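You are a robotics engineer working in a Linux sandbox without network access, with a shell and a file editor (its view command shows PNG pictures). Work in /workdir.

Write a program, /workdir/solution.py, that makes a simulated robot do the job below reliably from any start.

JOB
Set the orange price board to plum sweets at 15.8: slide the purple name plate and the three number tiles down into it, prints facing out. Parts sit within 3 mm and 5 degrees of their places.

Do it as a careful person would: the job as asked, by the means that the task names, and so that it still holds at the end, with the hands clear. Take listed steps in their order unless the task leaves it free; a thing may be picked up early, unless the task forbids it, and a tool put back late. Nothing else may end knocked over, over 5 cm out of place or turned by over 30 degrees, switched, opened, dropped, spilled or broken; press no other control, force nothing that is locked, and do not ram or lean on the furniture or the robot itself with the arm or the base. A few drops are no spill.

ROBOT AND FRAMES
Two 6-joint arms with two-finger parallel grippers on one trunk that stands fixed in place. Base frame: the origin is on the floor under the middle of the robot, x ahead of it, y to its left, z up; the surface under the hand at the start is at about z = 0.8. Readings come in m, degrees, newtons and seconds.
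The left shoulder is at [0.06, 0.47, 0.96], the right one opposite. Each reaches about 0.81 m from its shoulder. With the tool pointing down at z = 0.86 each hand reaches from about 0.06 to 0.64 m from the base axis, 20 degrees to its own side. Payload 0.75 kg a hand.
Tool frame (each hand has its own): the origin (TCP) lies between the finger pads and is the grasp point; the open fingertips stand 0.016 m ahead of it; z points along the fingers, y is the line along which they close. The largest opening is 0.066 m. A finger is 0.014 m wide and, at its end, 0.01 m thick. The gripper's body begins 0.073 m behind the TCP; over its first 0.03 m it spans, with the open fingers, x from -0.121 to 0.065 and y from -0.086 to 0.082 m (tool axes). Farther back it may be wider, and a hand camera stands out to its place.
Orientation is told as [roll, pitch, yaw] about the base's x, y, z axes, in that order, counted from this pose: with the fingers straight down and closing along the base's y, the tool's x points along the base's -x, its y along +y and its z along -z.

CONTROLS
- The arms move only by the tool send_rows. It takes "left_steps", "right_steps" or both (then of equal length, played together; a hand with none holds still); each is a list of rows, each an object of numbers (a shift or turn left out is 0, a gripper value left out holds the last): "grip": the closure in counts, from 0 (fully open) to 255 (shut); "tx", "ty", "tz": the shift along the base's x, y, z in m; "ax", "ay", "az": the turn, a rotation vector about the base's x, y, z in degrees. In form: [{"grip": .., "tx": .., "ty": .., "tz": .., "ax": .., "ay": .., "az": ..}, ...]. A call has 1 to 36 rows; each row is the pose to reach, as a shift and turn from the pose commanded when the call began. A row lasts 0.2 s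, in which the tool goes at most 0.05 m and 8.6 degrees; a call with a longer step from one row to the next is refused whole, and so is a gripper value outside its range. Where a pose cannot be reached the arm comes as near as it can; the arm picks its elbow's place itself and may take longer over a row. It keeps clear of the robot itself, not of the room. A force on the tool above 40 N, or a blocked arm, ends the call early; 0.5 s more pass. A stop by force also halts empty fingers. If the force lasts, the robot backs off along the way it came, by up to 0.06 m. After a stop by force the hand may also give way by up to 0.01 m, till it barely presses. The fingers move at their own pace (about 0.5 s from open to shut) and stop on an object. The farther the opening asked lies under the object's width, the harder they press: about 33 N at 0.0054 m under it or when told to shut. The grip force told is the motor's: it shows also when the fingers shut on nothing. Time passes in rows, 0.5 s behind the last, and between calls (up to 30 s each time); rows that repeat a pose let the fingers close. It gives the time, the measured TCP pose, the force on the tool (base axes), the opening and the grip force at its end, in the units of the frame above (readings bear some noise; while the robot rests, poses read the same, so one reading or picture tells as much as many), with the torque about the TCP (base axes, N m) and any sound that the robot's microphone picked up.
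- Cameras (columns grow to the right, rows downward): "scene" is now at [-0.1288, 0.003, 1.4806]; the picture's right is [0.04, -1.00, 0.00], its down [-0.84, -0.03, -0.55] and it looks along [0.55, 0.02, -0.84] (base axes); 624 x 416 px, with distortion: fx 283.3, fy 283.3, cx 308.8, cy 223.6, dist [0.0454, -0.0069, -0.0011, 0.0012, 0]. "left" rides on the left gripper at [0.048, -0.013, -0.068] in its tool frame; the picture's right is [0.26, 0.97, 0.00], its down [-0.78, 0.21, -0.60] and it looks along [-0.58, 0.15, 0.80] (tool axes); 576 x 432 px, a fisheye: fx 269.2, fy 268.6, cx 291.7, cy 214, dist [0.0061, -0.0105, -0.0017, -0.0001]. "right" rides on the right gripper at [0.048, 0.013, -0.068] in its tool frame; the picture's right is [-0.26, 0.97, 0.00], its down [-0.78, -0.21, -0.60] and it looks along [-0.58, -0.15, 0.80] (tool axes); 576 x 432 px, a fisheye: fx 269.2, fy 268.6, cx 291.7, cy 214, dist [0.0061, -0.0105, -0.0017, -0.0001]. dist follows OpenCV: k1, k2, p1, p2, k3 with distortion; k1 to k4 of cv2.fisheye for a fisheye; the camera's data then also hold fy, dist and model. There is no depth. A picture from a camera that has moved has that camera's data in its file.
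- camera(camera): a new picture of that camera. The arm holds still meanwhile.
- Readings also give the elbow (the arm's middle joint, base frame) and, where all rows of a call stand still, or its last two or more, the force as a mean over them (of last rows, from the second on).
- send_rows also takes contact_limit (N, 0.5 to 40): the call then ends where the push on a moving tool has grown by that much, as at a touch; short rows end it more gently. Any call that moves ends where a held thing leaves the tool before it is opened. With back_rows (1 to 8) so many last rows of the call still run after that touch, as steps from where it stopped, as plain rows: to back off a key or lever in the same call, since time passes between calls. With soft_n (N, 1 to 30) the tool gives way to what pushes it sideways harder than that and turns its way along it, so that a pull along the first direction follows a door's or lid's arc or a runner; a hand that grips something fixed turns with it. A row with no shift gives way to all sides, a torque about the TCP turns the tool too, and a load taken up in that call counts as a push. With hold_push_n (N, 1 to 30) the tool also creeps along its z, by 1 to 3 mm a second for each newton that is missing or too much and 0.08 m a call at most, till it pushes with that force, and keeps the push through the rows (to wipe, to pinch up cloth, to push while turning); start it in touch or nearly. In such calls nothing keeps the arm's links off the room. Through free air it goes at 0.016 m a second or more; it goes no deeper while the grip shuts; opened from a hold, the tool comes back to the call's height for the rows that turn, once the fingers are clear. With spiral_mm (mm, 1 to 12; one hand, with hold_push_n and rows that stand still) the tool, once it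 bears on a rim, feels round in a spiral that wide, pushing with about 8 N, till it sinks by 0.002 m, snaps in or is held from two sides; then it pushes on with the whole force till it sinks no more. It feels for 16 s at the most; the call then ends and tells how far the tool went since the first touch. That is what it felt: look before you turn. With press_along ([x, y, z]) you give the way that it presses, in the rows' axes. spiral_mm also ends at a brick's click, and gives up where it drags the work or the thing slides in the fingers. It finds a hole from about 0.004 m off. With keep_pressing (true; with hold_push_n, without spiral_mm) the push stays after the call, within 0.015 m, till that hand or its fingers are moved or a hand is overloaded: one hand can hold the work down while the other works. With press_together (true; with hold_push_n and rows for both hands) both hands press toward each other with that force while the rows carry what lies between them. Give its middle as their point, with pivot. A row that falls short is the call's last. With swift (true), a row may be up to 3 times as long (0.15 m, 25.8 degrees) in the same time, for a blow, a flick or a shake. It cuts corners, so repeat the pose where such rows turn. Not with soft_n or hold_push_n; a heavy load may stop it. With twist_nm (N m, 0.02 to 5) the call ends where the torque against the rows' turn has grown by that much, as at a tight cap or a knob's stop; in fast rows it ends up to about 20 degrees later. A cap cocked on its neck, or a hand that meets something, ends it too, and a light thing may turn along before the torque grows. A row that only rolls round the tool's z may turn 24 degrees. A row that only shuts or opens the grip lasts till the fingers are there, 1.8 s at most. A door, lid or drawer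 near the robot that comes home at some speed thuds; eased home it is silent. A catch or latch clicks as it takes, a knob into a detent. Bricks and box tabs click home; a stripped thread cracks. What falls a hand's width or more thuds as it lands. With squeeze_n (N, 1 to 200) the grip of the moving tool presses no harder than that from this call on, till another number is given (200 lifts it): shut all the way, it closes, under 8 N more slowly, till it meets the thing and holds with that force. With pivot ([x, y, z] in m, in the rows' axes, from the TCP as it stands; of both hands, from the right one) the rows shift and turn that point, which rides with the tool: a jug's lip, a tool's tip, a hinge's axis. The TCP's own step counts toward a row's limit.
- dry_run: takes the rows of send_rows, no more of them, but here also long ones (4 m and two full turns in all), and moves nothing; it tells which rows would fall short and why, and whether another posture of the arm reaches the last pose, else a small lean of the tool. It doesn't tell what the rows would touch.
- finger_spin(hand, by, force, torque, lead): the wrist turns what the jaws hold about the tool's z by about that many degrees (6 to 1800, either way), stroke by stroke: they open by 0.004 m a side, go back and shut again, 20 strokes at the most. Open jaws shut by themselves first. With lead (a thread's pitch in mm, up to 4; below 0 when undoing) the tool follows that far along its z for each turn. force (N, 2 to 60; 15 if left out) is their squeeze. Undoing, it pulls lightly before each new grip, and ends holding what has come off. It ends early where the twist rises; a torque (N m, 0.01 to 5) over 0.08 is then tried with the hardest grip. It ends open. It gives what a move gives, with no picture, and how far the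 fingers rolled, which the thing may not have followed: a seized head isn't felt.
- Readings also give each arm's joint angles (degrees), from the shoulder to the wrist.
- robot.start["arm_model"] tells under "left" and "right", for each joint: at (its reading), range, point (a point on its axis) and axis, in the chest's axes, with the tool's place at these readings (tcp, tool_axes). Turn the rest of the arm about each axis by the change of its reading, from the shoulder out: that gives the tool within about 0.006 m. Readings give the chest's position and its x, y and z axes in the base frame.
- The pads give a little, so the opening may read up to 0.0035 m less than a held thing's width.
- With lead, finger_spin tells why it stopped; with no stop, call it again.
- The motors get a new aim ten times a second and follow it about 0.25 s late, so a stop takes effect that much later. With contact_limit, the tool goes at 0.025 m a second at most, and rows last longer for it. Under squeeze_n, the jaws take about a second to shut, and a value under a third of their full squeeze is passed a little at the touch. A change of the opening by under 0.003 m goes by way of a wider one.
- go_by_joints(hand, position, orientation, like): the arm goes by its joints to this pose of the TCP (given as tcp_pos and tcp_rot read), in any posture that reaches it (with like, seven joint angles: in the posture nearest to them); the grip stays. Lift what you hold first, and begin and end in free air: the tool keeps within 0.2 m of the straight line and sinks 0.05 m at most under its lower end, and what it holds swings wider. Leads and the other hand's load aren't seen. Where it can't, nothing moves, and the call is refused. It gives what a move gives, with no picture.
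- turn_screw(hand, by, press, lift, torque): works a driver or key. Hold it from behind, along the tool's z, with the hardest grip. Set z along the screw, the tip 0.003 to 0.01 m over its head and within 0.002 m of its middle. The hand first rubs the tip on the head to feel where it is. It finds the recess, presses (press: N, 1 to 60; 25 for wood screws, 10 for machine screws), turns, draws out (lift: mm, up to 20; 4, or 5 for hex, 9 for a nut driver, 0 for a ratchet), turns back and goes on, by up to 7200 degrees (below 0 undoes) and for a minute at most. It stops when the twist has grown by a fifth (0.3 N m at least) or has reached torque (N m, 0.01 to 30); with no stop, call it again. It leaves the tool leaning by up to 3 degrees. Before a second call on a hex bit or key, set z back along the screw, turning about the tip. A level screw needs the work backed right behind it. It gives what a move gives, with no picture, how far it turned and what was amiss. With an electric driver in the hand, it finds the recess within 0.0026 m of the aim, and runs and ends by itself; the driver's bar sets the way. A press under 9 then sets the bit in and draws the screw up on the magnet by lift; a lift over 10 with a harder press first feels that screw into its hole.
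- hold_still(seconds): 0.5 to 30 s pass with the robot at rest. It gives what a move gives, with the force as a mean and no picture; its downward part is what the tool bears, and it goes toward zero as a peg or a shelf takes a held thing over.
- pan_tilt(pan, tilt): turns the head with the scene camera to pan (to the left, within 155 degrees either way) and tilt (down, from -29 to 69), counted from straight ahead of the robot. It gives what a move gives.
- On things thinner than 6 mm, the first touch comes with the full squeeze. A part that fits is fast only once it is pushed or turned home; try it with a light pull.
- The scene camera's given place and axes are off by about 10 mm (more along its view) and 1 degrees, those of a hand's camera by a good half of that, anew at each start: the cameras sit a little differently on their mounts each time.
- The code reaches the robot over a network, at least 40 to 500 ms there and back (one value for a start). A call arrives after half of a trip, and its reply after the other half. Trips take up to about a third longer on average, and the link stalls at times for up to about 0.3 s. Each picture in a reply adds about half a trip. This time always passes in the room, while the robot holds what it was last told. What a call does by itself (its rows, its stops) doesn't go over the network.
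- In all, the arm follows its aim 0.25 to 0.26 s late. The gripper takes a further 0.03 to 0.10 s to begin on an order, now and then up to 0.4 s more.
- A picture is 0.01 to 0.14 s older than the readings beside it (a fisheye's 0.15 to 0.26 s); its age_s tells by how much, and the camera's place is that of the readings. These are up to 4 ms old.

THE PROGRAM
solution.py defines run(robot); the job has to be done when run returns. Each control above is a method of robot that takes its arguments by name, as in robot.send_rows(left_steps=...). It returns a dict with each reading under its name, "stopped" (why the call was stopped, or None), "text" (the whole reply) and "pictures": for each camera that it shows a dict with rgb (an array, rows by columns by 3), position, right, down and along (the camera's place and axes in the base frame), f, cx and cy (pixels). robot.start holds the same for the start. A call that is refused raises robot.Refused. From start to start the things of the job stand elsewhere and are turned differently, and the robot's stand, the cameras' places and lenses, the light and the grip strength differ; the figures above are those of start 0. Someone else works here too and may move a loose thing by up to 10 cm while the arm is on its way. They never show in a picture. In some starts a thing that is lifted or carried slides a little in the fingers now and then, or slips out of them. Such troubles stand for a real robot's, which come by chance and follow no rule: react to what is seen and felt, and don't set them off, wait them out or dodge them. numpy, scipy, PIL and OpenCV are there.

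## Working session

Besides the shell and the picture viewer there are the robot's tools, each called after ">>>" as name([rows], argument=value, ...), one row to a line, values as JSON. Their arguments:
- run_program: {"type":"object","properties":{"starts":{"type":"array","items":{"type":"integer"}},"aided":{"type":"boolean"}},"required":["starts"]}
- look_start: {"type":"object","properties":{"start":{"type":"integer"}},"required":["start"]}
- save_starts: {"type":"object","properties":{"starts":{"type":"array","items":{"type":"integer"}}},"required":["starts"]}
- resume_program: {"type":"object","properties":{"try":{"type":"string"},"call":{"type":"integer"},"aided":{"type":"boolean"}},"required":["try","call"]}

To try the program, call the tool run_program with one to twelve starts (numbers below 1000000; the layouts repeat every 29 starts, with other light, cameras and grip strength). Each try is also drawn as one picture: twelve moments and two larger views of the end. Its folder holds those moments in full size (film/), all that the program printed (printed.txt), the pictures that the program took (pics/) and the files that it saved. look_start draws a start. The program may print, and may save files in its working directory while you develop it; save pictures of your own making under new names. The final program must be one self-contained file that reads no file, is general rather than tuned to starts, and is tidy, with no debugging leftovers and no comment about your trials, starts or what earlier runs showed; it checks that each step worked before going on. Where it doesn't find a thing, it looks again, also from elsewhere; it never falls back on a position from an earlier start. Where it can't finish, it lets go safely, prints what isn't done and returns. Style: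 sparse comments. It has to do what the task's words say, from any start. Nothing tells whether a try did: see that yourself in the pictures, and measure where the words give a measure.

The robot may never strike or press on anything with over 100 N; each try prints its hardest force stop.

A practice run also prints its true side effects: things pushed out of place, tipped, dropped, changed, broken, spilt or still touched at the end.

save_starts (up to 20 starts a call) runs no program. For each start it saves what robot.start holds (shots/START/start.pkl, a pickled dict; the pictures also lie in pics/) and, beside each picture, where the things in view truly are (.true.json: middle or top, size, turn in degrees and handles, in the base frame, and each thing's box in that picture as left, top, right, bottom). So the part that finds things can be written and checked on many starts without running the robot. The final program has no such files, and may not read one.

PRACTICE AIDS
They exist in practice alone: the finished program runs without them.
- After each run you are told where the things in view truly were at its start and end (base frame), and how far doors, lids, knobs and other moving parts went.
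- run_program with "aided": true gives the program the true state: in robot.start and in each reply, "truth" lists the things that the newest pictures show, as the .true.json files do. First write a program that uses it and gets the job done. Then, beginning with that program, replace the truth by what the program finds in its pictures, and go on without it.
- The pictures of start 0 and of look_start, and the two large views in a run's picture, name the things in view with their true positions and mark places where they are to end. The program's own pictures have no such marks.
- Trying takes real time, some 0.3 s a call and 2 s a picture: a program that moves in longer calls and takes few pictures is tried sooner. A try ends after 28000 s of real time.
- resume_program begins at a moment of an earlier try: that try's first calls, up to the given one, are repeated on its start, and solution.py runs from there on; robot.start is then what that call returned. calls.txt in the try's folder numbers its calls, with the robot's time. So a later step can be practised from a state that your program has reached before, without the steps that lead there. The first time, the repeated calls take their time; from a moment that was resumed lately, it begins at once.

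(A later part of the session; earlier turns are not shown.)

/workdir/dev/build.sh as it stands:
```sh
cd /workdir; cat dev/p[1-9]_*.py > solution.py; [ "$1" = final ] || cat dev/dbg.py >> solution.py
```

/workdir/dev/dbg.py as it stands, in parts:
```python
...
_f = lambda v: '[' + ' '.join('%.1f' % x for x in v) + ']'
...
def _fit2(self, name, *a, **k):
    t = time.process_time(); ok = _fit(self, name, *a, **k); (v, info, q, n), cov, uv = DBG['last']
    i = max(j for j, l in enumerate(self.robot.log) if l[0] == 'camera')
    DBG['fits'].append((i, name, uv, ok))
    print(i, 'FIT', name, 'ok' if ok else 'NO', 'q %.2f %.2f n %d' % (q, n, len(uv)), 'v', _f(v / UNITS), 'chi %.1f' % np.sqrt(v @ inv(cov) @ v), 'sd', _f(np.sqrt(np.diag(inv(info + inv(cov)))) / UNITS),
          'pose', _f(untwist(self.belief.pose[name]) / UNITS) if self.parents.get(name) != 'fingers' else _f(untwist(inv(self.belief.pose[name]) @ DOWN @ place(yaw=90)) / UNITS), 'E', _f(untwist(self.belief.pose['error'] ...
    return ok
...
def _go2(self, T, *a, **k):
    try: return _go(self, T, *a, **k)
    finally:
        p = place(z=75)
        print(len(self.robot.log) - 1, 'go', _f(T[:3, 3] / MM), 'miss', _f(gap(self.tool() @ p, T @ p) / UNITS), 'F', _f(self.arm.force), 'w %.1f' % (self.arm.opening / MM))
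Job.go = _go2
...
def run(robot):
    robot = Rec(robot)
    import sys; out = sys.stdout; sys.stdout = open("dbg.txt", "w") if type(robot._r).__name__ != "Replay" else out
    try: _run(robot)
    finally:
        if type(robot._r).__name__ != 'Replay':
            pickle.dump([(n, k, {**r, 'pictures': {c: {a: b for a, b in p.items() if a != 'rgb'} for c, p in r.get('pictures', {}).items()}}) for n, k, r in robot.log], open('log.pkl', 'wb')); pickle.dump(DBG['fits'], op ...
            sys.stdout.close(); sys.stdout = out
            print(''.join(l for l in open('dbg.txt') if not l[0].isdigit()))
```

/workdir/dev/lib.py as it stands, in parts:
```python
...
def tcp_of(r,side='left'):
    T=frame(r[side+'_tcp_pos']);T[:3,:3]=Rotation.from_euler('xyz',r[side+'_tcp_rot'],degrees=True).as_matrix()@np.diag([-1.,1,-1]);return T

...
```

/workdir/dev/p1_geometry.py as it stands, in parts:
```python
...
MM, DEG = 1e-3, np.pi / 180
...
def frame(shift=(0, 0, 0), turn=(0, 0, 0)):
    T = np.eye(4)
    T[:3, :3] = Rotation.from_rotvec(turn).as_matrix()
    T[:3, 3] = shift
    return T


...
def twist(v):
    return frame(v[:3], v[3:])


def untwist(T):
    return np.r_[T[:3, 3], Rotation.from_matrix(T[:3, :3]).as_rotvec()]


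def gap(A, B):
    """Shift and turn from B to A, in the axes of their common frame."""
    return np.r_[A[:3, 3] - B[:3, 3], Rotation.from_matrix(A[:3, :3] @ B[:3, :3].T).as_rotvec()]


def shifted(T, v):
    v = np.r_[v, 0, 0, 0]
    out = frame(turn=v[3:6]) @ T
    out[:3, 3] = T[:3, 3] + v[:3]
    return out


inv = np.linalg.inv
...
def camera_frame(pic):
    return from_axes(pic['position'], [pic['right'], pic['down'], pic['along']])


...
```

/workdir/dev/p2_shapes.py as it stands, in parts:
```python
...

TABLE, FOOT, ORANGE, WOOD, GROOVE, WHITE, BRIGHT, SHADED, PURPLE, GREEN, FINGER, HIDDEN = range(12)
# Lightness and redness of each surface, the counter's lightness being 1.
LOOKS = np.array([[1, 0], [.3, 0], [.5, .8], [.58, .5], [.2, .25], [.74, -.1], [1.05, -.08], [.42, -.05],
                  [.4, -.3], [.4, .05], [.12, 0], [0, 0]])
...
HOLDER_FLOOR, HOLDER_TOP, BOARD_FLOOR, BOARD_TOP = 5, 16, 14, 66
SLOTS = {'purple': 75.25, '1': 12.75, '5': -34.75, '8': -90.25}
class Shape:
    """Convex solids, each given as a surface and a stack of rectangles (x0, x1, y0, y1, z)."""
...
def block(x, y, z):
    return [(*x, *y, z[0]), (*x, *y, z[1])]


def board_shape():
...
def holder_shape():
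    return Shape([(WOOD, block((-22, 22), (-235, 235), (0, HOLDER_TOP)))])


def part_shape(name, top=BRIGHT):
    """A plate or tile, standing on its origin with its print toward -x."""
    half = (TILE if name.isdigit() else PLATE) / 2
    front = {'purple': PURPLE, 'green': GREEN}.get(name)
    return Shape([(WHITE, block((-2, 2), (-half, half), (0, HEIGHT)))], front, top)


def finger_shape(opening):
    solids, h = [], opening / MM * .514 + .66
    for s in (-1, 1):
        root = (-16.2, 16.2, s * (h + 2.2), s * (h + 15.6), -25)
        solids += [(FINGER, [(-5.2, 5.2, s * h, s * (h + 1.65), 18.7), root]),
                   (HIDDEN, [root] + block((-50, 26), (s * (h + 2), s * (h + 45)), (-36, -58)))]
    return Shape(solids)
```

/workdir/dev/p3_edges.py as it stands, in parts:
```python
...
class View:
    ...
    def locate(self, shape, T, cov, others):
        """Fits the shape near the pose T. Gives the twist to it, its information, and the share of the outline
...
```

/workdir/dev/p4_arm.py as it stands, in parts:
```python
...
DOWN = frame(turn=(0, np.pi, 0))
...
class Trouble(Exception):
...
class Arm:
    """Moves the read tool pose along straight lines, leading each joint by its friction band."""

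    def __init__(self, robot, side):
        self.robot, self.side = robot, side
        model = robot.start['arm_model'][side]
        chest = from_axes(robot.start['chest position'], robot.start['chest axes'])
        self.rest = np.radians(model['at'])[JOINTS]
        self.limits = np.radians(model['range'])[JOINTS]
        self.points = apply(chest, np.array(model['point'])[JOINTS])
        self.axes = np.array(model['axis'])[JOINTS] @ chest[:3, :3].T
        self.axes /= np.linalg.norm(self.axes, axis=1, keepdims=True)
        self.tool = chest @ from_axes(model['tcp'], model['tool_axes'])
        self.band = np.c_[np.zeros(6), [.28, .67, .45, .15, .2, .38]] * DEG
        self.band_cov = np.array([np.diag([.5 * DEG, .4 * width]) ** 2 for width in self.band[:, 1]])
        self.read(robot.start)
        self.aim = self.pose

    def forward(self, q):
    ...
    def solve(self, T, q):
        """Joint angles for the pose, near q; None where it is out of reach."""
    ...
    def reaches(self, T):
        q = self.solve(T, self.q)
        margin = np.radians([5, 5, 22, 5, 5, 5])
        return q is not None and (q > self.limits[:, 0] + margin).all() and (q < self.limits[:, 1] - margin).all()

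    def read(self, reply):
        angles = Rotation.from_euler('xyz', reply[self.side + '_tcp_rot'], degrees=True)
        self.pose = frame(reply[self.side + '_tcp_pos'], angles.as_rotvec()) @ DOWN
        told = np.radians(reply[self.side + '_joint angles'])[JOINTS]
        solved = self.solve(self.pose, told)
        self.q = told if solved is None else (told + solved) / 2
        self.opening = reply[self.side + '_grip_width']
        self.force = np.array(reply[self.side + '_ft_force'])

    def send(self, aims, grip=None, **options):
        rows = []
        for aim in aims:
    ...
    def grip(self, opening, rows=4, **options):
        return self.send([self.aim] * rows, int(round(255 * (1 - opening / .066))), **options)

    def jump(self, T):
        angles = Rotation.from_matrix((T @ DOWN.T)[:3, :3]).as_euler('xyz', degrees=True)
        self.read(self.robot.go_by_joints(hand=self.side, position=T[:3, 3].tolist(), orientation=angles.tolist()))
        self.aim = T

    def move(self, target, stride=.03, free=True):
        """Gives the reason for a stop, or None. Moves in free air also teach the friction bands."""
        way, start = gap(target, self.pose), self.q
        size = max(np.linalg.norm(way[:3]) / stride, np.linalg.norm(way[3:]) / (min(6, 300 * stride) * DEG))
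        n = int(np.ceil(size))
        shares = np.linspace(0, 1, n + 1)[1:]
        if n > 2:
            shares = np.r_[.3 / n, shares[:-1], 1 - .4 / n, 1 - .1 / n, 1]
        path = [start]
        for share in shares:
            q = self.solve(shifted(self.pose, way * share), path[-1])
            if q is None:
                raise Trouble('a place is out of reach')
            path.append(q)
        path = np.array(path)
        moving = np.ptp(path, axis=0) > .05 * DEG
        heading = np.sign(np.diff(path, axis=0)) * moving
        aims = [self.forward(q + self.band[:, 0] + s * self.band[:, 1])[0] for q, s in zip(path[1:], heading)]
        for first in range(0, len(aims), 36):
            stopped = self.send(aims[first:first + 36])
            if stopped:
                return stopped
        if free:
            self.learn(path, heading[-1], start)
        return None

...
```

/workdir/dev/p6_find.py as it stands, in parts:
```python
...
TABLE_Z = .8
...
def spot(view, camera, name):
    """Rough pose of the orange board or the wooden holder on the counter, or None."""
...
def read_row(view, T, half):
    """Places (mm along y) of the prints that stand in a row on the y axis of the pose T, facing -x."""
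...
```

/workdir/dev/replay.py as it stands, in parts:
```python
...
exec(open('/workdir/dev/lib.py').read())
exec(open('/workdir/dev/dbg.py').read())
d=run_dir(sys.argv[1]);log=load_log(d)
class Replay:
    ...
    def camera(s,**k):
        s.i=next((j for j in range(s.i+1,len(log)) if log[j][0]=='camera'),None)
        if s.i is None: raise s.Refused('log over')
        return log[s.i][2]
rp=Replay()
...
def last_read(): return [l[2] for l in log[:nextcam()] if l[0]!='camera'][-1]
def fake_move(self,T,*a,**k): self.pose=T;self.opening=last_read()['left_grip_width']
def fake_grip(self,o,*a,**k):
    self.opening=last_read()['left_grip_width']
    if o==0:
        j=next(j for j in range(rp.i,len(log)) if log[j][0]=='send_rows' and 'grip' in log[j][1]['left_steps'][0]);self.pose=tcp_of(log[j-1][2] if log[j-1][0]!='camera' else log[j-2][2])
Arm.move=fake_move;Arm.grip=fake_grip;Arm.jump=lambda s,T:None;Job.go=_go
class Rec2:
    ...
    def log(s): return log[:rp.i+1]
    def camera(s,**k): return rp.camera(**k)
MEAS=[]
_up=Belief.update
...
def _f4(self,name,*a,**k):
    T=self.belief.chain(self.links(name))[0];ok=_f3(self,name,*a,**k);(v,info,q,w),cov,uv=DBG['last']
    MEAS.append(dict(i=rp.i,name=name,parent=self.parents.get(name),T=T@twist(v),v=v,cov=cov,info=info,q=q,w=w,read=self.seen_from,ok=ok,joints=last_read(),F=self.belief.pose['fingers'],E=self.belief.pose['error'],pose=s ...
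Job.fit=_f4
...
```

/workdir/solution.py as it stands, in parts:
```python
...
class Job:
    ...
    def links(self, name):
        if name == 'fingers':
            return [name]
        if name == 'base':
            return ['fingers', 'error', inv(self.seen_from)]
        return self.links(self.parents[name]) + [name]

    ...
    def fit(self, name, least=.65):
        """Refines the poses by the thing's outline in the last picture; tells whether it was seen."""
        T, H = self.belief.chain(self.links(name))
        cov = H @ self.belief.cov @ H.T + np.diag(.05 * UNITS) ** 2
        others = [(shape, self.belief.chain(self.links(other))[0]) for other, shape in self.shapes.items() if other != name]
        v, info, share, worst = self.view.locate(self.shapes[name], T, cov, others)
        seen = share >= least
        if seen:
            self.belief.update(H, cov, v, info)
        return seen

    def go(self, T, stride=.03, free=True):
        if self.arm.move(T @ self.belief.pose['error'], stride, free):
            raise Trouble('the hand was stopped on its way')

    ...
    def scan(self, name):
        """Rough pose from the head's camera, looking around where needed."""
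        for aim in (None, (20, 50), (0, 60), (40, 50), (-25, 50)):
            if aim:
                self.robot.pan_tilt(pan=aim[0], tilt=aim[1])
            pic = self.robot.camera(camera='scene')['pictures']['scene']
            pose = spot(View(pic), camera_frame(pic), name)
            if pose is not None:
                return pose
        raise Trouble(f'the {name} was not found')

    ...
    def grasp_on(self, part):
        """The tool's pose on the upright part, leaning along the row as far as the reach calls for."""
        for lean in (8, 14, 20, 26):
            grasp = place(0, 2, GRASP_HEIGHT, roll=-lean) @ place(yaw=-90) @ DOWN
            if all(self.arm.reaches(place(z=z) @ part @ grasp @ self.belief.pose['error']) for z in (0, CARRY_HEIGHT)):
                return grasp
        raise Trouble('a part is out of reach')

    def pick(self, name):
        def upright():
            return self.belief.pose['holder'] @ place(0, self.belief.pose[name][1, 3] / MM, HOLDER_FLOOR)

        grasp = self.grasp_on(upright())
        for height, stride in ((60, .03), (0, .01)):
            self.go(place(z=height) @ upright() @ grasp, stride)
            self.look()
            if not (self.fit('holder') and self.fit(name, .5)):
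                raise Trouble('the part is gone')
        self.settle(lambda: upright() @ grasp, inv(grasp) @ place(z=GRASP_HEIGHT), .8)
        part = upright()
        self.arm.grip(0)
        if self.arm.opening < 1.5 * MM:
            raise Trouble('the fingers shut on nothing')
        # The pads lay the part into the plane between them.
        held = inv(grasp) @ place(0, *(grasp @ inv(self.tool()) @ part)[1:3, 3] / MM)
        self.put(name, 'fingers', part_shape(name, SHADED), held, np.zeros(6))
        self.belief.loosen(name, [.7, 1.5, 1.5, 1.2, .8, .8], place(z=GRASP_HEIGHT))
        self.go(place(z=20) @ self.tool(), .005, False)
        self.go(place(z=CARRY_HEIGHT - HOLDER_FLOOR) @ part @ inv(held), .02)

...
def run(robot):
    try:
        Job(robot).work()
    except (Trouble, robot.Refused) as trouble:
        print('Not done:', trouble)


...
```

```bash
cd /workdir; python - <<'E'
s=open('dev/p4_arm.py').read()
s=s.replace('''"""Moves the read tool pose along straight lines, leading each joint by its friction band."""''','''"""Moves the tool along straight lines, allowing for each joint's zero offset and friction band."""''')
s=s.replace("""        self.read(robot.start)
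        self.aim = self.pose
""","""        self.offset = np.zeros(6)
        self.read(robot.start)
        self.aim = self.pose
""")
s=s.replace("self.q = told if solved is None else (told + solved) / 2","self.q = told if solved is None else solved")
s=s.replace("""        self.opening = reply[self.side + '_grip_width']
        self.force = np.array(reply[self.side + '_ft_force'])
""","""        self.opening = reply[self.side + '_grip_width']

    def actual(self):
        return self.forward(self.q + self.offset)[0]
""")
s=s.replace("""        way, start = gap(target, self.pose), self.q
""","""        here, start = self.actual(), self.q
        way = gap(target, here)
""")
s=s.replace("""        path = [start]
""","""        path = [start + self.offset]
""").replace("shifted(self.pose, way * share)","shifted(here, way * share)").replace("path = np.array(path)\n","path = np.array(path) - self.offset\n")
s=s.replace("""        for first in range(0, len(aims), 36):""","""        aims.append(aims[-1])
        for first in range(0, len(aims), 36):""")
open('dev/p4_arm.py','w').write(s)
s=open('dev/p2_shapes.py').read()
s=s.replace("""def part_shape""","""def row_shape():
    \"\"\"Stands for the holder's parts till they are known.\"\"\"
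    return Shape([(WHITE, block((-2.3, 2.3), (-225, 225), (16, 24))),
                  (HIDDEN, [(-2.3, 2.3, -225, 225, 24), (-8, 8, -228, 228, 87)])])


def part_shape""").replace("GROOVE, ","").replace("range(12)","range(11)").replace(" [.2, .25],","")
open('dev/p2_shapes.py','w').write(s)
E
cat > dev/p5_belief.py <<'E'


# ---------------------------------------------------------------- what is known of the poses

UNITS = np.repeat([MM, DEG], 3)


def place(x=0, y=0, z=0, roll=0, pitch=0, yaw=0):
    return twist(np.array([x, y, z, roll, pitch, yaw]) * UNITS)


def adjoint(T):
    R = T[:3, :3]
    return np.block([[R, np.cross(T[:3, 3], R.T).T], [np.zeros((3, 3)), R]])


class Belief:
    """The arm's joint offsets and named poses, with one covariance; spreads are in mm and degrees."""

    def __init__(self, arm):
        self.arm, self.pose, self.rows = arm, {}, {}
        self.cov = np.diag(np.radians([1.5, 1, 1, 2.5, 2, 2])) ** 2

    def put(self, name, T, spread):
        if name not in self.rows:
            self.rows[name] = slice(len(self.cov), len(self.cov) + 6)
            self.cov = np.pad(self.cov, (0, 6))
        self.pose[name], self.cov[self.rows[name]], self.cov[:, self.rows[name]] = T, 0, 0
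        self.loosen(name, spread)

    def loosen(self, name, spread, about=np.eye(4)):
        root = adjoint(about) * (spread * UNITS)
        self.cov[self.rows[name], self.rows[name]] += root @ root.T

    def chain(self, names, q):
        """The product of the poses, and its twist per error; 'base' is the base as seen from the tool at q."""
        T, H = np.eye(4), np.zeros((6, len(self.cov)))
        for name in names:
            if name == 'base':
                tool, J = self.arm.forward(q + self.arm.offset)
                step, rows, own = inv(tool), slice(6), -adjoint(frame(tool[:3, 3])) @ J
            else:
                step, rows, own = self.pose[name], self.rows[name], np.eye(6)
            T, H = T @ step, adjoint(inv(step)) @ H
            H[:, rows] += own
        return T, H

    def update(self, H, cov, v, info):
        gain = self.cov @ H.T @ inv(cov)
        self.cov -= gain @ (cov - inv(info + inv(cov))) @ gain.T
        self.arm.offset += gain[:6] @ v
        for name, rows in self.rows.items():
            self.pose[name] = self.pose[name] @ twist(gain[rows] @ v)
E
cat > dev/p7_job.py <<'E'


# ---------------------------------------------------------------- the job

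GRASP_HEIGHT, CARRY_HEIGHT = 75, 110
GRASP_POINT = place(z=GRASP_HEIGHT)
LEVELS = {'holder': (HOLDER_FLOOR, HOLDER_TOP), 'board': (BOARD_FLOOR, BOARD_TOP)}


class Setback(Trouble):
    """A step failed in a way that a new look may mend."""


class Job:
    """The poses form a tree from the hand's camera: fingers, the arm's flex, base, board and holder, parts."""

    def __init__(self, robot):
        self.robot, self.arm = robot, Arm(robot, 'left')
        self.mount = inv(self.arm.pose) @ camera_frame(robot.start['pictures']['left'])
        self.belief = Belief(self.arm)
        self.belief.put('fingers', inv(self.mount), [4, 4, 6, .7, .7, .7])
        self.belief.put('flex', np.eye(4), [1.5, 1.5, 1.5, .7, .7, .7])
        self.poses, self.shapes, self.parents = self.belief.pose, {}, {'flex': 'fingers', 'base': 'flex'}
        self.view, self.view_q, self.view_pose = None, self.arm.q, self.arm.pose
        self.home, self.done = None, []

    def put(self, name, parent, shape, T, spread):
        self.shapes[name], self.parents[name] = shape, parent
        self.belief.put(name, T, spread)

    def in_camera(self, name):
        names = [name]
        while names[0] in self.parents:
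            names.insert(0, self.parents[names[0]])
        return self.belief.chain(names, self.view_q)

    def look(self):
        pic = self.robot.camera(camera='left')['pictures']['left']
        pose = camera_frame(pic) @ inv(self.mount)
        way = gap(pose, self.view_pose) / UNITS
        far, turned = np.linalg.norm(way[:3]), np.linalg.norm(way[3:])
        self.belief.loosen('flex', np.repeat([.1 + .012 * far + .02 * turned, .03 + .003 * far + .008 * turned], 3))
        q = self.arm.solve(pose, self.arm.q)
        self.view, self.view_q, self.view_pose = View(pic), self.arm.q if q is None else q, pose
        self.shapes['fingers'] = finger_shape(self.arm.opening)

    def fit(self, name, least=.65):
        """Refines the poses by the thing's outline in the last picture; tells whether it was seen."""
        T, H = self.in_camera(name)
        cov = H @ self.belief.cov @ H.T + np.diag(.05 * UNITS) ** 2
        others = [(shape, self.in_camera(other)[0]) for other, shape in self.shapes.items() if other != name]
        v, info, share, worst = self.view.locate(self.shapes[name], T, cov, others)
        if share >= least:
            self.belief.update(H, cov, v, info)
        return share >= least

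    def tool(self):
        return self.arm.actual() @ inv(self.poses['flex'])

    def go(self, T, stride=.03, free=True):
        if self.arm.move(T @ self.poses['flex'], stride, free):
            raise Setback('the hand was stopped on its way')

    def rise(self):
        lack = TABLE_Z / MM + CARRY_HEIGHT + GRASP_HEIGHT - self.tool()[2, 3] / MM
        if lack > 3:
            self.go(place(z=lack) @ self.tool(), .012, False)

    def scan(self, name):
        """Rough pose from the head's camera, looking around where needed."""
        for aim in (None, (20, 50), (0, 60), (40, 50), (-25, 50)):
            if aim:
                self.robot.pan_tilt(pan=aim[0], tilt=aim[1])
            pic = self.robot.camera(camera='scene')['pictures']['scene']
            pose = spot(View(pic), camera_frame(pic), name)
            if pose is not None:
                return pose
        return None

    def find(self, name, shape):
        """Finds the board or the holder anew, from in front of it and above."""
        pose = None
        for vantage in (place(-60, 0, 220, pitch=-15), place(-70, 40, 250, pitch=-20), place(-40, -40, 240, pitch=-10)):
            if pose is None:
                pose = self.scan(name)
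            self.go((place(330, 240, TABLE_Z / MM) if pose is None else pose) @ vantage @ DOWN)
            self.look()
            self.fit('fingers', .8)
            pose = spot(self.view, inv(self.in_camera('base')[0]), name)
            if pose is not None:
                self.put(name, 'base', shape, pose, [12, 12, .2, .1, .1, 3])
                if self.fit(name, .6):
                    return
        raise Trouble(f'the {name} was not found')

    def read(self, name):
        return read_row(self.view, self.in_camera(name)[0] @ place(z=LEVELS[name][0]), 240)

    def survey(self):
        self.rise()
        for name in [name for name in self.shapes if self.parents.get(name) == 'holder']:
            del self.shapes[name]
        self.find('board', board_shape())
        if self.held():
            return
        self.put('row', 'holder', row_shape(), np.eye(4), np.zeros(6))
        self.find('holder', holder_shape())
        del self.shapes['row']
        row = self.read('holder')
        for name, y in row.items():
            self.put(name, 'holder', part_shape(name), place(0, y, HOLDER_FLOOR), [.3, 4, .2, .2, 3, .3])
        for name in ['holder', *row]:
            self.fit(name)

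    def held(self):
        return next((name for name in self.shapes if self.parents.get(name) == 'fingers'), None)

    def grasp_on(self, part):
        """The tool's pose on the upright part, leaning along the row as far as the reach calls for."""
        for lean in (8, 14, 20, 26):
            grasp = place(0, 2, GRASP_HEIGHT, roll=-lean) @ place(yaw=-90) @ DOWN
            if all(self.arm.reaches(place(z=z) @ part @ grasp) for z in (0, CARRY_HEIGHT)):
                return grasp
        raise Trouble('a part is out of reach')

    def pick(self, name):
        if name not in self.shapes:
            raise Setback(f'the part "{name}" was not found')
        stand = self.parents[name]

        def upright():
            return self.poses[stand] @ place(0, *self.poses[name][1:3, 3] / MM)

        grasp = self.grasp_on(upright())
        self.go(place(z=CARRY_HEIGHT) @ upright() @ grasp)
        for height in (55, 8):
            self.go(place(z=height) @ upright() @ grasp, .012)
            self.look()
            if not (self.fit(stand) and self.fit(name, .5)):
                raise Setback(f'the part "{name}" is not where it was')
        for height in (4, 0):
            self.go(place(z=height) @ upright() @ grasp, .003)
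        part = upright()
        # The pads lay the part into the plane between them.
        in_hand = inv(grasp) @ place(0, *(grasp @ inv(self.tool()) @ part)[1:3, 3] / MM)
        self.arm.grip(0)
        if self.arm.opening < 1.5 * MM:
            self.arm.grip(.066)
            raise Setback('the fingers shut on nothing')
        if stand == 'holder':
            self.home = self.poses[name][1, 3] / MM
        self.put(name, 'fingers', part_shape(name, SHADED), in_hand, np.zeros(6))
        self.belief.loosen(name, [.8, 1.5, 1.2, 1, .8, .8], GRASP_POINT)
        self.go(place(z=LEVELS[stand][1] + 5) @ self.tool(), .005, False)
        self.rise()

    def watch(self, name, stand):
        """Looks at the held part and at what it is to go into."""
        self.look()
        if self.arm.opening < 1.5 * MM:
            del self.shapes[name]
            self.arm.grip(.066)
            raise Setback(f'the part "{name}" slipped out')
        self.belief.loosen(name, [.02, .15, .15, .15, .02, .02], GRASP_POINT)
        self.fit(name, .4)
        if not self.fit(stand):
            raise Setback(f'the {stand} is not where it was')

    def insert(self, name, stand, y):
        floor, top = LEVELS[stand]

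        def mouth():
            return self.poses[stand] @ place(0, y, top)

        def lower(height, stride, free=True, x=0):
            """Takes the part's lower edge to that height over the mouth; gives how far it is from there."""
            self.go(mouth() @ place(x, 0, height) @ inv(self.poses[name]), stride, free)
            return untwist(inv(mouth()) @ self.tool() @ self.poses[name])[:3] / MM - [x, 0, height]

        lower(CARRY_HEIGHT - top, .03, x=-25)
        self.watch(name, stand)
        lower(CARRY_HEIGHT - top, .01)
        for attempt in range(5):
            for height in (26, 12):
                lower(height, .006)
                self.watch(name, stand)
            for height in (8, 5, 2.5):
                miss = lower(height, .003)
            if np.hypot(*miss[:2]) > 1 and attempt < 2:
                continue
            full = top - floor
            for depth in [1, 4, 8, *range(14, full - 6, 8), *range(max(11, full - 3), full + 7, 3)]:
                short = lower(-depth, .003, False)[2]
                if short > 4:
                    break
            if depth - short > full - 6:
                break
            lower(12, .005, False)
        else:
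            raise Trouble(f'the part "{name}" does not go into the {stand}')
        self.arm.grip(.025)
        self.put(name, stand, part_shape(name), place(0, y, floor), [.4, .6, 1.5, .5, .7, .3])
        self.go(place(z=35) @ self.tool(), .01, False)
        self.arm.grip(.066)
        self.go(place(z=30) @ mouth() @ place(x=-30) @ inv(mouth()) @ self.tool())
        self.look()
        if not (self.fit(stand) and self.fit(name, .5)):
            raise Setback(f'the part "{name}" does not show in its slot')

    def work(self):
        Arm(self.robot, 'right').jump(frame((.25, -.42, 1.1)) @ DOWN)
        self.arm.jump(shifted(self.arm.pose, (0, 0, .01)))
        self.survey()
        for name, y in SLOTS.items():
            for attempt in range(3):
                try:
                    if not self.held():
                        self.pick(name)
                    self.insert(name, 'board', y)
                    break
                except Setback as setback:
                    print('Setback', setback)
                    self.survey()
        self.find('board', board_shape())
        for name in SLOTS:
            self.put(name, 'board', part_shape(name), place(0, SLOTS[name], BOARD_FLOOR), [.4, .6, 3, .5, .7, .3])
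            self.fit(name)
        print(self.read('board'))


def run(robot):
    try:
        Job(robot).work()
    except (Trouble, robot.Refused) as trouble:
        print('Not done:', trouble)
E
python - <<'E'
s=open('/workdir/dev/dbg.py').read()
s=s.replace("'E', _f(untwist(self.belief.pose['error']) / UNITS)","'E ' + _f(self.arm.offset / DEG) + _f(untwist(self.belief.pose['flex']) / UNITS)").replace("_f(self.arm.force)","_f(next(l[2] for l in self.robot.log[::-1] if 'left_ft_force' in l[2])['left_ft_force'])")
open('/workdir/dev/dbg.py','w').write(s)
s=open('/workdir/dev/replay.py').read()
s=s.replace("self.pose=T;self.opening","self.q=self.solve(T,self.q+self.offset)-self.offset;self.opening").replace("self.pose=tcp_of(log[j-1][2] if log[j-1][0]!='camera' else log[j-2][2])","pass")
s=s.replace("self.belief.chain(self.links(name))[0]","self.in_camera(name)[0]").replace("read=self.seen_from","read=self.view_pose").replace("self.belief.pose['error']","self.belief.pose['flex']")
s=s.replace("    def camera(s,**k): return rp.camera(**k)","    def camera(s,**k): return rp.camera(**k)\n    def pan_tilt(s,**k): pass")
open('/workdir/dev/replay.py','w').write(s)
E
sh dev/build.sh
```

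```text
(no output)
```

>>> run_program(starts=[2,3])

```text
start 2: the program crashed; ended at 11 s after 8 calls; force stops 0; side effects: none; picture: runs/012_start2/film.png
truly, at the start (base frame, m): purple name plate middle [0.269, 0.119, 0.845], turned -90.0 degrees; number one tile middle [0.274, 0.192, 0.845], turned -90.0 degrees; number five tile middle [0.273, -0.012, 0.845], turned -90.0 degrees; number eight tile middle [0.274, 0.308, 0.845], turned -90.0 degrees; green sweet middle [0.543, -0.303, 0.844], turned 0.0 degrees; green name plate middle [0.27, 0.381, 0.845], turned -90.0 degrees; green sweet middle [0.496, -0.3, 0.817], turned -1.0 degrees; green sweet middle [0.524, -0.3, 0.83], turned 168.0 degrees; green sweet middle [0.497, -0.259, 0.842], turned -11.0 degrees; green sweet middle [0.555, -0.26, 0.856], turned -175.0 degrees; green sweet middle [0.549, -0.247, 0.865], turned 102.0 degrees; green sweet middle [0.584, -0.274, 0.86], turned 130.0 degrees; green sweet middle [0.501, -0.216, 0.857], turned -176.0 degrees; green sweet middle [0.592, -0.288, 0.845], turned -47.0 degrees; green sweet middle [0.521, -0.228, 0.852], turned 19.0 degrees; green sweet middle [0.51, -0.238, 0.832], turned 52.0 degrees
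truly, at the end (base frame, m): purple name plate middle [0.269, 0.119, 0.845], turned -90.0 degrees; number one tile middle [0.274, 0.192, 0.845], turned -90.0 degrees; number five tile middle [0.273, -0.012, 0.845], turned -90.0 degrees; number eight tile middle [0.274, 0.308, 0.845], turned -90.0 degrees; number three tile middle [0.274, 0.25, 0.845], turned -90.0 degrees; tile holder middle [0.271, 0.192, 0.808], turned -90.0 degrees; number two tile middle [0.273, 0.046, 0.845], turned -90.0 degrees; green name plate middle [0.27, 0.381, 0.845], turned -90.0 degrees; price board middle [0.395, 0.25, 0.833], turned -90.0 degrees; green sweet middle [0.497, -0.259, 0.842], turned -11.0 degrees; green sweet middle [0.496, -0.3, 0.817], turned -1.0 degrees; green tub lid middle [0.53, 0.08, 0.864], turned -90.0 degrees; green sweet middle [0.524, -0.3, 0.83], turned 168.0 degrees; green sweet middle [0.501, -0.216, 0.857], turned -176.0 degrees; green sweet middle [0.543, -0.303, 0.844], turned 0.0 degrees; green sweet middle [0.522, -0.302, 0.816], turned 17.0 degrees
truly, parts that move: spray bottle trigger turns from 0 (shut) to 20 (open) degrees: -0 at the start, -0 to -0 on the way, -0 at the end

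Traceback (most recent call last):
  File "solution.py", line 801, in run
    try: _run(robot)
         ~~~~^^^^^^^
  File "solution.py", line 761, in run
    Job(robot).work()
    ~~~~~~~~~~~~~~~^^
  File "solution.py", line 741, in work
    self.survey()
    ~~~~~~~~~~~^^
  File "solution.py", line 635, in survey
    self.find('holder', holder_shape())
    ~~~~~~~~~^^^^^^^^^^^^^^^^^^^^^^^^^^
  File "solution.py", line 616, in find
    self.fit('fingers', .8)
    ~~~~~~~~^^^^^^^^^^^^^^^
  File "solution.py", line 783, in _fit2
    t = time.process_time(); ok = _fit(self, name, *a, **k); (v, info, q, n), cov, uv = DBG['last']
                                  ~~~~^^^^^^^^^^^^^^^^^^^^^
  File "solution.py", line 579, in fit
    others = [(shape, self.in_camera(other)[0]) for other, shape in self.shapes.items() if other != name]
                      ~~~~~~~~~~~~~~^^^^^^^
  File "solution.py", line 563, in in_camera
    return self.belief.chain(names, self.view_q)
           ~~~~~~~~~~~~~~~~~^^^^^^^^^^^^^^^^^^^^
  File "solution.py", line 461, in chain
    step, rows, own = self.pose[name], self.rows[name], np.eye(6)
                      ~~~~~~~~~^^^^^^
KeyError: 'holder'

start 3: the program crashed; ended at 12 s after 8 calls; force stops 0; side effects: none; picture: runs/012_start3/film.png
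truly, at the start (base frame, m): purple name plate middle [0.292, 0.18, 0.845], turned -90.0 degrees; number one tile middle [0.296, 0.253, 0.845], turned -90.0 degrees; number five tile middle [0.297, 0.049, 0.845], turned -90.0 degrees; number eight tile middle [0.296, 0.369, 0.845], turned -90.0 degrees; number three tile middle [0.296, 0.311, 0.845], turned -90.0 degrees; green name plate middle [0.291, 0.442, 0.845], turned -90.0 degrees; green sweet middle [0.543, -0.303, 0.844], turned 0.0 degrees; green sweet middle [0.496, -0.3, 0.817], turned -1.0 degrees; green sweet middle [0.524, -0.3, 0.83], turned 168.0 degrees; tile holder middle [0.294, 0.253, 0.808], turned -90.0 degrees; green sweet middle [0.497, -0.259, 0.842], turned -11.0 degrees; price board middle [0.395, 0.25, 0.833], turned -90.0 degrees; green sweet middle [0.555, -0.26, 0.856], turned -175.0 degrees; green sweet middle [0.549, -0.247, 0.865], turned 102.0 degrees; green sweet middle [0.584, -0.274, 0.86], turned 130.0 degrees; green sweet middle [0.501, -0.216, 0.857], turned -176.0 degrees
truly, at the end (base frame, m): purple name plate middle [0.292, 0.18, 0.845], turned -90.0 degrees; number one tile middle [0.296, 0.253, 0.845], turned -90.0 degrees; number five tile middle [0.297, 0.049, 0.845], turned -90.0 degrees; number eight tile middle [0.296, 0.369, 0.845], turned -90.0 degrees; number three tile middle [0.296, 0.311, 0.845], turned -90.0 degrees; tile holder middle [0.294, 0.253, 0.808], turned -90.0 degrees; number two tile middle [0.297, 0.107, 0.845], turned -90.0 degrees; green name plate middle [0.291, 0.442, 0.845], turned -90.0 degrees; price board middle [0.395, 0.25, 0.833], turned -90.0 degrees; green sweet middle [0.497, -0.259, 0.842], turned -11.0 degrees; green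 sweet middle [0.496, -0.3, 0.817], turned -1.0 degrees; green tub lid middle [0.53, 0.08, 0.864], turned -90.0 degrees; green sweet middle [0.524, -0.3, 0.83], turned 168.0 degrees; green sweet middle [0.501, -0.216, 0.857], turned -176.0 degrees; green sweet middle [0.543, -0.303, 0.844], turned 0.0 degrees; green sweet middle [0.522, -0.302, 0.816], turned 17.0 degrees

Traceback (most recent call last):
  File "solution.py", line 801, in run
    try: _run(robot)
         ~~~~^^^^^^^
  File "solution.py", line 761, in run
    Job(robot).work()
    ~~~~~~~~~~~~~~~^^
  File "solution.py", line 741, in work
    self.survey()
    ~~~~~~~~~~~^^
  File "solution.py", line 635, in survey
    self.find('holder', holder_shape())
    ~~~~~~~~~^^^^^^^^^^^^^^^^^^^^^^^^^^
  File "solution.py", line 616, in find
    self.fit('fingers', .8)
    ~~~~~~~~^^^^^^^^^^^^^^^
  File "solution.py", line 783, in _fit2
    t = time.process_time(); ok = _fit(self, name, *a, **k); (v, info, q, n), cov, uv = DBG['last']
                                  ~~~~^^^^^^^^^^^^^^^^^^^^^
  File "solution.py", line 579, in fit
    others = [(shape, self.in_camera(other)[0]) for other, shape in self.shapes.items() if other != name]
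                      ~~~~~~~~~~~~~~^^^^^^^
  File "solution.py", line 563, in in_camera
    return self.belief.chain(names, self.view_q)
           ~~~~~~~~~~~~~~~~~^^^^^^^^^^^^^^^^^^^^
  File "solution.py", line 461, in chain
    step, rows, own = self.pose[name], self.rows[name], np.eye(6)
                      ~~~~~~~~~^^^^^^
KeyError: 'holder'
```

```bash
cd /workdir; ls; ls dev; wc -l dev/*.py; cat dev/p7_job.py
```

```text
dev
pics
runs
shots
solution.py
start0
ba0.py
ba1.py
base.py
build.sh
dbg.py
edge0.py
emodel.py
geo.py
kin.py
lag.py
lib.py
mont.py
p1_geometry.py
p2_shapes.py
p3_edges.py
p4_arm.py
p5_belief.py
p6_find.py
p7_job.py
rec.py
replay.py
show.py
   45 dev/ba0.py
   87 dev/ba1.py
   37 dev/base.py
   43 dev/dbg.py
   36 dev/edge0.py
   39 dev/emodel.py
   46 dev/geo.py
   27 dev/kin.py
   16 dev/lag.py
   29 dev/lib.py
   10 dev/mont.py
   84 dev/p1_geometry.py
   72 dev/p2_shapes.py
  138 dev/p3_edges.py
  124 dev/p4_arm.py
   53 dev/p5_belief.py
   57 dev/p6_find.py
  235 dev/p7_job.py
   10 dev/rec.py
   37 dev/replay.py
   12 dev/show.py
 1237 total


# ---------------------------------------------------------------- the job

GRASP_HEIGHT, CARRY_HEIGHT = 75, 110
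GRASP_POINT = place(z=GRASP_HEIGHT)
LEVELS = {'holder': (HOLDER_FLOOR, HOLDER_TOP), 'board': (BOARD_FLOOR, BOARD_TOP)}


class Setback(Trouble):
    """A step failed in a way that a new look may mend."""


class Job:
    """The poses form a tree from the hand's camera: fingers, the arm's flex, base, board and holder, parts."""

    def __init__(self, robot):
        self.robot, self.arm = robot, Arm(robot, 'left')
        self.mount = inv(self.arm.pose) @ camera_frame(robot.start['pictures']['left'])
        self.belief = Belief(self.arm)
        self.belief.put('fingers', inv(self.mount), [4, 4, 6, .7, .7, .7])
        self.belief.put('flex', np.eye(4), [1.5, 1.5, 1.5, .7, .7, .7])
        self.poses, self.shapes, self.parents = self.belief.pose, {}, {'flex': 'fingers', 'base': 'flex'}
        self.view, self.view_q, self.view_pose = None, self.arm.q, self.arm.pose
        self.home, self.done = None, []

    def put(self, name, parent, shape, T, spread):
        self.shapes[name], self.parents[name] = shape, parent
        self.belief.put(name, T, spread)

    def in_camera(self, name):
        names = [name]
        while names[0] in self.parents:
            names.insert(0, self.parents[names[0]])
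        return self.belief.chain(names, self.view_q)

    def look(self):
        pic = self.robot.camera(camera='left')['pictures']['left']
        pose = camera_frame(pic) @ inv(self.mount)
        way = gap(pose, self.view_pose) / UNITS
        far, turned = np.linalg.norm(way[:3]), np.linalg.norm(way[3:])
        self.belief.loosen('flex', np.repeat([.1 + .012 * far + .02 * turned, .03 + .003 * far + .008 * turned], 3))
        q = self.arm.solve(pose, self.arm.q)
        self.view, self.view_q, self.view_pose = View(pic), self.arm.q if q is None else q, pose
        self.shapes['fingers'] = finger_shape(self.arm.opening)

    def fit(self, name, least=.65):
        """Refines the poses by the thing's outline in the last picture; tells whether it was seen."""
        T, H = self.in_camera(name)
        cov = H @ self.belief.cov @ H.T + np.diag(.05 * UNITS) ** 2
        others = [(shape, self.in_camera(other)[0]) for other, shape in self.shapes.items() if other != name]
        v, info, share, worst = self.view.locate(self.shapes[name], T, cov, others)
        if share >= least:
            self.belief.update(H, cov, v, info)
        return share >= least

    def tool(self):
        return self.arm.actual() @ inv(self.poses['flex'])

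    def go(self, T, stride=.03, free=True):
        if self.arm.move(T @ self.poses['flex'], stride, free):
            raise Setback('the hand was stopped on its way')

    def rise(self):
        lack = TABLE_Z / MM + CARRY_HEIGHT + GRASP_HEIGHT - self.tool()[2, 3] / MM
        if lack > 3:
            self.go(place(z=lack) @ self.tool(), .012, False)

    def scan(self, name):
        """Rough pose from the head's camera, looking around where needed."""
        for aim in (None, (20, 50), (0, 60), (40, 50), (-25, 50)):
            if aim:
                self.robot.pan_tilt(pan=aim[0], tilt=aim[1])
            pic = self.robot.camera(camera='scene')['pictures']['scene']
            pose = spot(View(pic), camera_frame(pic), name)
            if pose is not None:
                return pose
        return None

    def find(self, name, shape):
        """Finds the board or the holder anew, from in front of it and above."""
        pose = None
        for vantage in (place(-60, 0, 220, pitch=-15), place(-70, 40, 250, pitch=-20), place(-40, -40, 240, pitch=-10)):
            if pose is None:
                pose = self.scan(name)
            self.go((place(330, 240, TABLE_Z / MM) if pose is None else pose) @ vantage @ DOWN)
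            self.look()
            self.fit('fingers', .8)
            pose = spot(self.view, inv(self.in_camera('base')[0]), name)
            if pose is not None:
                self.put(name, 'base', shape, pose, [12, 12, .2, .1, .1, 3])
                if self.fit(name, .6):
                    return
        raise Trouble(f'the {name} was not found')

    def read(self, name):
        return read_row(self.view, self.in_camera(name)[0] @ place(z=LEVELS[name][0]), 240)

    def survey(self):
        self.rise()
        for name in [name for name in self.shapes if self.parents.get(name) == 'holder']:
            del self.shapes[name]
        self.find('board', board_shape())
        if self.held():
            return
        self.put('row', 'holder', row_shape(), np.eye(4), np.zeros(6))
        self.find('holder', holder_shape())
        del self.shapes['row']
        row = self.read('holder')
        for name, y in row.items():
            self.put(name, 'holder', part_shape(name), place(0, y, HOLDER_FLOOR), [.3, 4, .2, .2, 3, .3])
        for name in ['holder', *row]:
            self.fit(name)

    def held(self):
        return next((name for name in self.shapes if self.parents.get(name) == 'fingers'), None)

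    def grasp_on(self, part):
        """The tool's pose on the upright part, leaning along the row as far as the reach calls for."""
        for lean in (8, 14, 20, 26):
            grasp = place(0, 2, GRASP_HEIGHT, roll=-lean) @ place(yaw=-90) @ DOWN
            if all(self.arm.reaches(place(z=z) @ part @ grasp) for z in (0, CARRY_HEIGHT)):
                return grasp
        raise Trouble('a part is out of reach')

    def pick(self, name):
        if name not in self.shapes:
            raise Setback(f'the part "{name}" was not found')
        stand = self.parents[name]

        def upright():
            return self.poses[stand] @ place(0, *self.poses[name][1:3, 3] / MM)

        grasp = self.grasp_on(upright())
        self.go(place(z=CARRY_HEIGHT) @ upright() @ grasp)
        for height in (55, 8):
            self.go(place(z=height) @ upright() @ grasp, .012)
            self.look()
            if not (self.fit(stand) and self.fit(name, .5)):
                raise Setback(f'the part "{name}" is not where it was')
        for height in (4, 0):
            self.go(place(z=height) @ upright() @ grasp, .003)
        part = upright()
        # The pads lay the part into the plane between them.
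        in_hand = inv(grasp) @ place(0, *(grasp @ inv(self.tool()) @ part)[1:3, 3] / MM)
        self.arm.grip(0)
        if self.arm.opening < 1.5 * MM:
            self.arm.grip(.066)
            raise Setback('the fingers shut on nothing')
        if stand == 'holder':
            self.home = self.poses[name][1, 3] / MM
        self.put(name, 'fingers', part_shape(name, SHADED), in_hand, np.zeros(6))
        self.belief.loosen(name, [.8, 1.5, 1.2, 1, .8, .8], GRASP_POINT)
        self.go(place(z=LEVELS[stand][1] + 5) @ self.tool(), .005, False)
        self.rise()

    def watch(self, name, stand):
        """Looks at the held part and at what it is to go into."""
        self.look()
        if self.arm.opening < 1.5 * MM:
            del self.shapes[name]
            self.arm.grip(.066)
            raise Setback(f'the part "{name}" slipped out')
        self.belief.loosen(name, [.02, .15, .15, .15, .02, .02], GRASP_POINT)
        self.fit(name, .4)
        if not self.fit(stand):
            raise Setback(f'the {stand} is not where it was')

    def insert(self, name, stand, y):
        floor, top = LEVELS[stand]

        def mouth():
            return self.poses[stand] @ place(0, y, top)

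        def lower(height, stride, free=True, x=0):
            """Takes the part's lower edge to that height over the mouth; gives how far it is from there."""
            self.go(mouth() @ place(x, 0, height) @ inv(self.poses[name]), stride, free)
            return untwist(inv(mouth()) @ self.tool() @ self.poses[name])[:3] / MM - [x, 0, height]

        lower(CARRY_HEIGHT - top, .03, x=-25)
        self.watch(name, stand)
        lower(CARRY_HEIGHT - top, .01)
        for attempt in range(5):
            for height in (26, 12):
                lower(height, .006)
                self.watch(name, stand)
            for height in (8, 5, 2.5):
                miss = lower(height, .003)
            if np.hypot(*miss[:2]) > 1 and attempt < 2:
                continue
            full = top - floor
            for depth in [1, 4, 8, *range(14, full - 6, 8), *range(max(11, full - 3), full + 7, 3)]:
                short = lower(-depth, .003, False)[2]
                if short > 4:
                    break
            if depth - short > full - 6:
                break
            lower(12, .005, False)
        else:
            raise Trouble(f'the part "{name}" does not go into the {stand}')
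        self.arm.grip(.025)
        self.put(name, stand, part_shape(name), place(0, y, floor), [.4, .6, 1.5, .5, .7, .3])
        self.go(place(z=35) @ self.tool(), .01, False)
        self.arm.grip(.066)
        self.go(place(z=30) @ mouth() @ place(x=-30) @ inv(mouth()) @ self.tool())
        self.look()
        if not (self.fit(stand) and self.fit(name, .5)):
            raise Setback(f'the part "{name}" does not show in its slot')

    def work(self):
        Arm(self.robot, 'right').jump(frame((.25, -.42, 1.1)) @ DOWN)
        self.arm.jump(shifted(self.arm.pose, (0, 0, .01)))
        self.survey()
        for name, y in SLOTS.items():
            for attempt in range(3):
                try:
                    if not self.held():
                        self.pick(name)
                    self.insert(name, 'board', y)
                    break
                except Setback as setback:
                    print('Setback', setback)
                    self.survey()
        self.find('board', board_shape())
        for name in SLOTS:
            self.put(name, 'board', part_shape(name), place(0, SLOTS[name], BOARD_FLOOR), [.4, .6, 3, .5, .7, .3])
            self.fit(name)
        print(self.read('board'))


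def run(robot):
    try:
        Job(robot).work()
    except (Trouble, robot.Refused) as trouble:
        print('Not done:', trouble)
```

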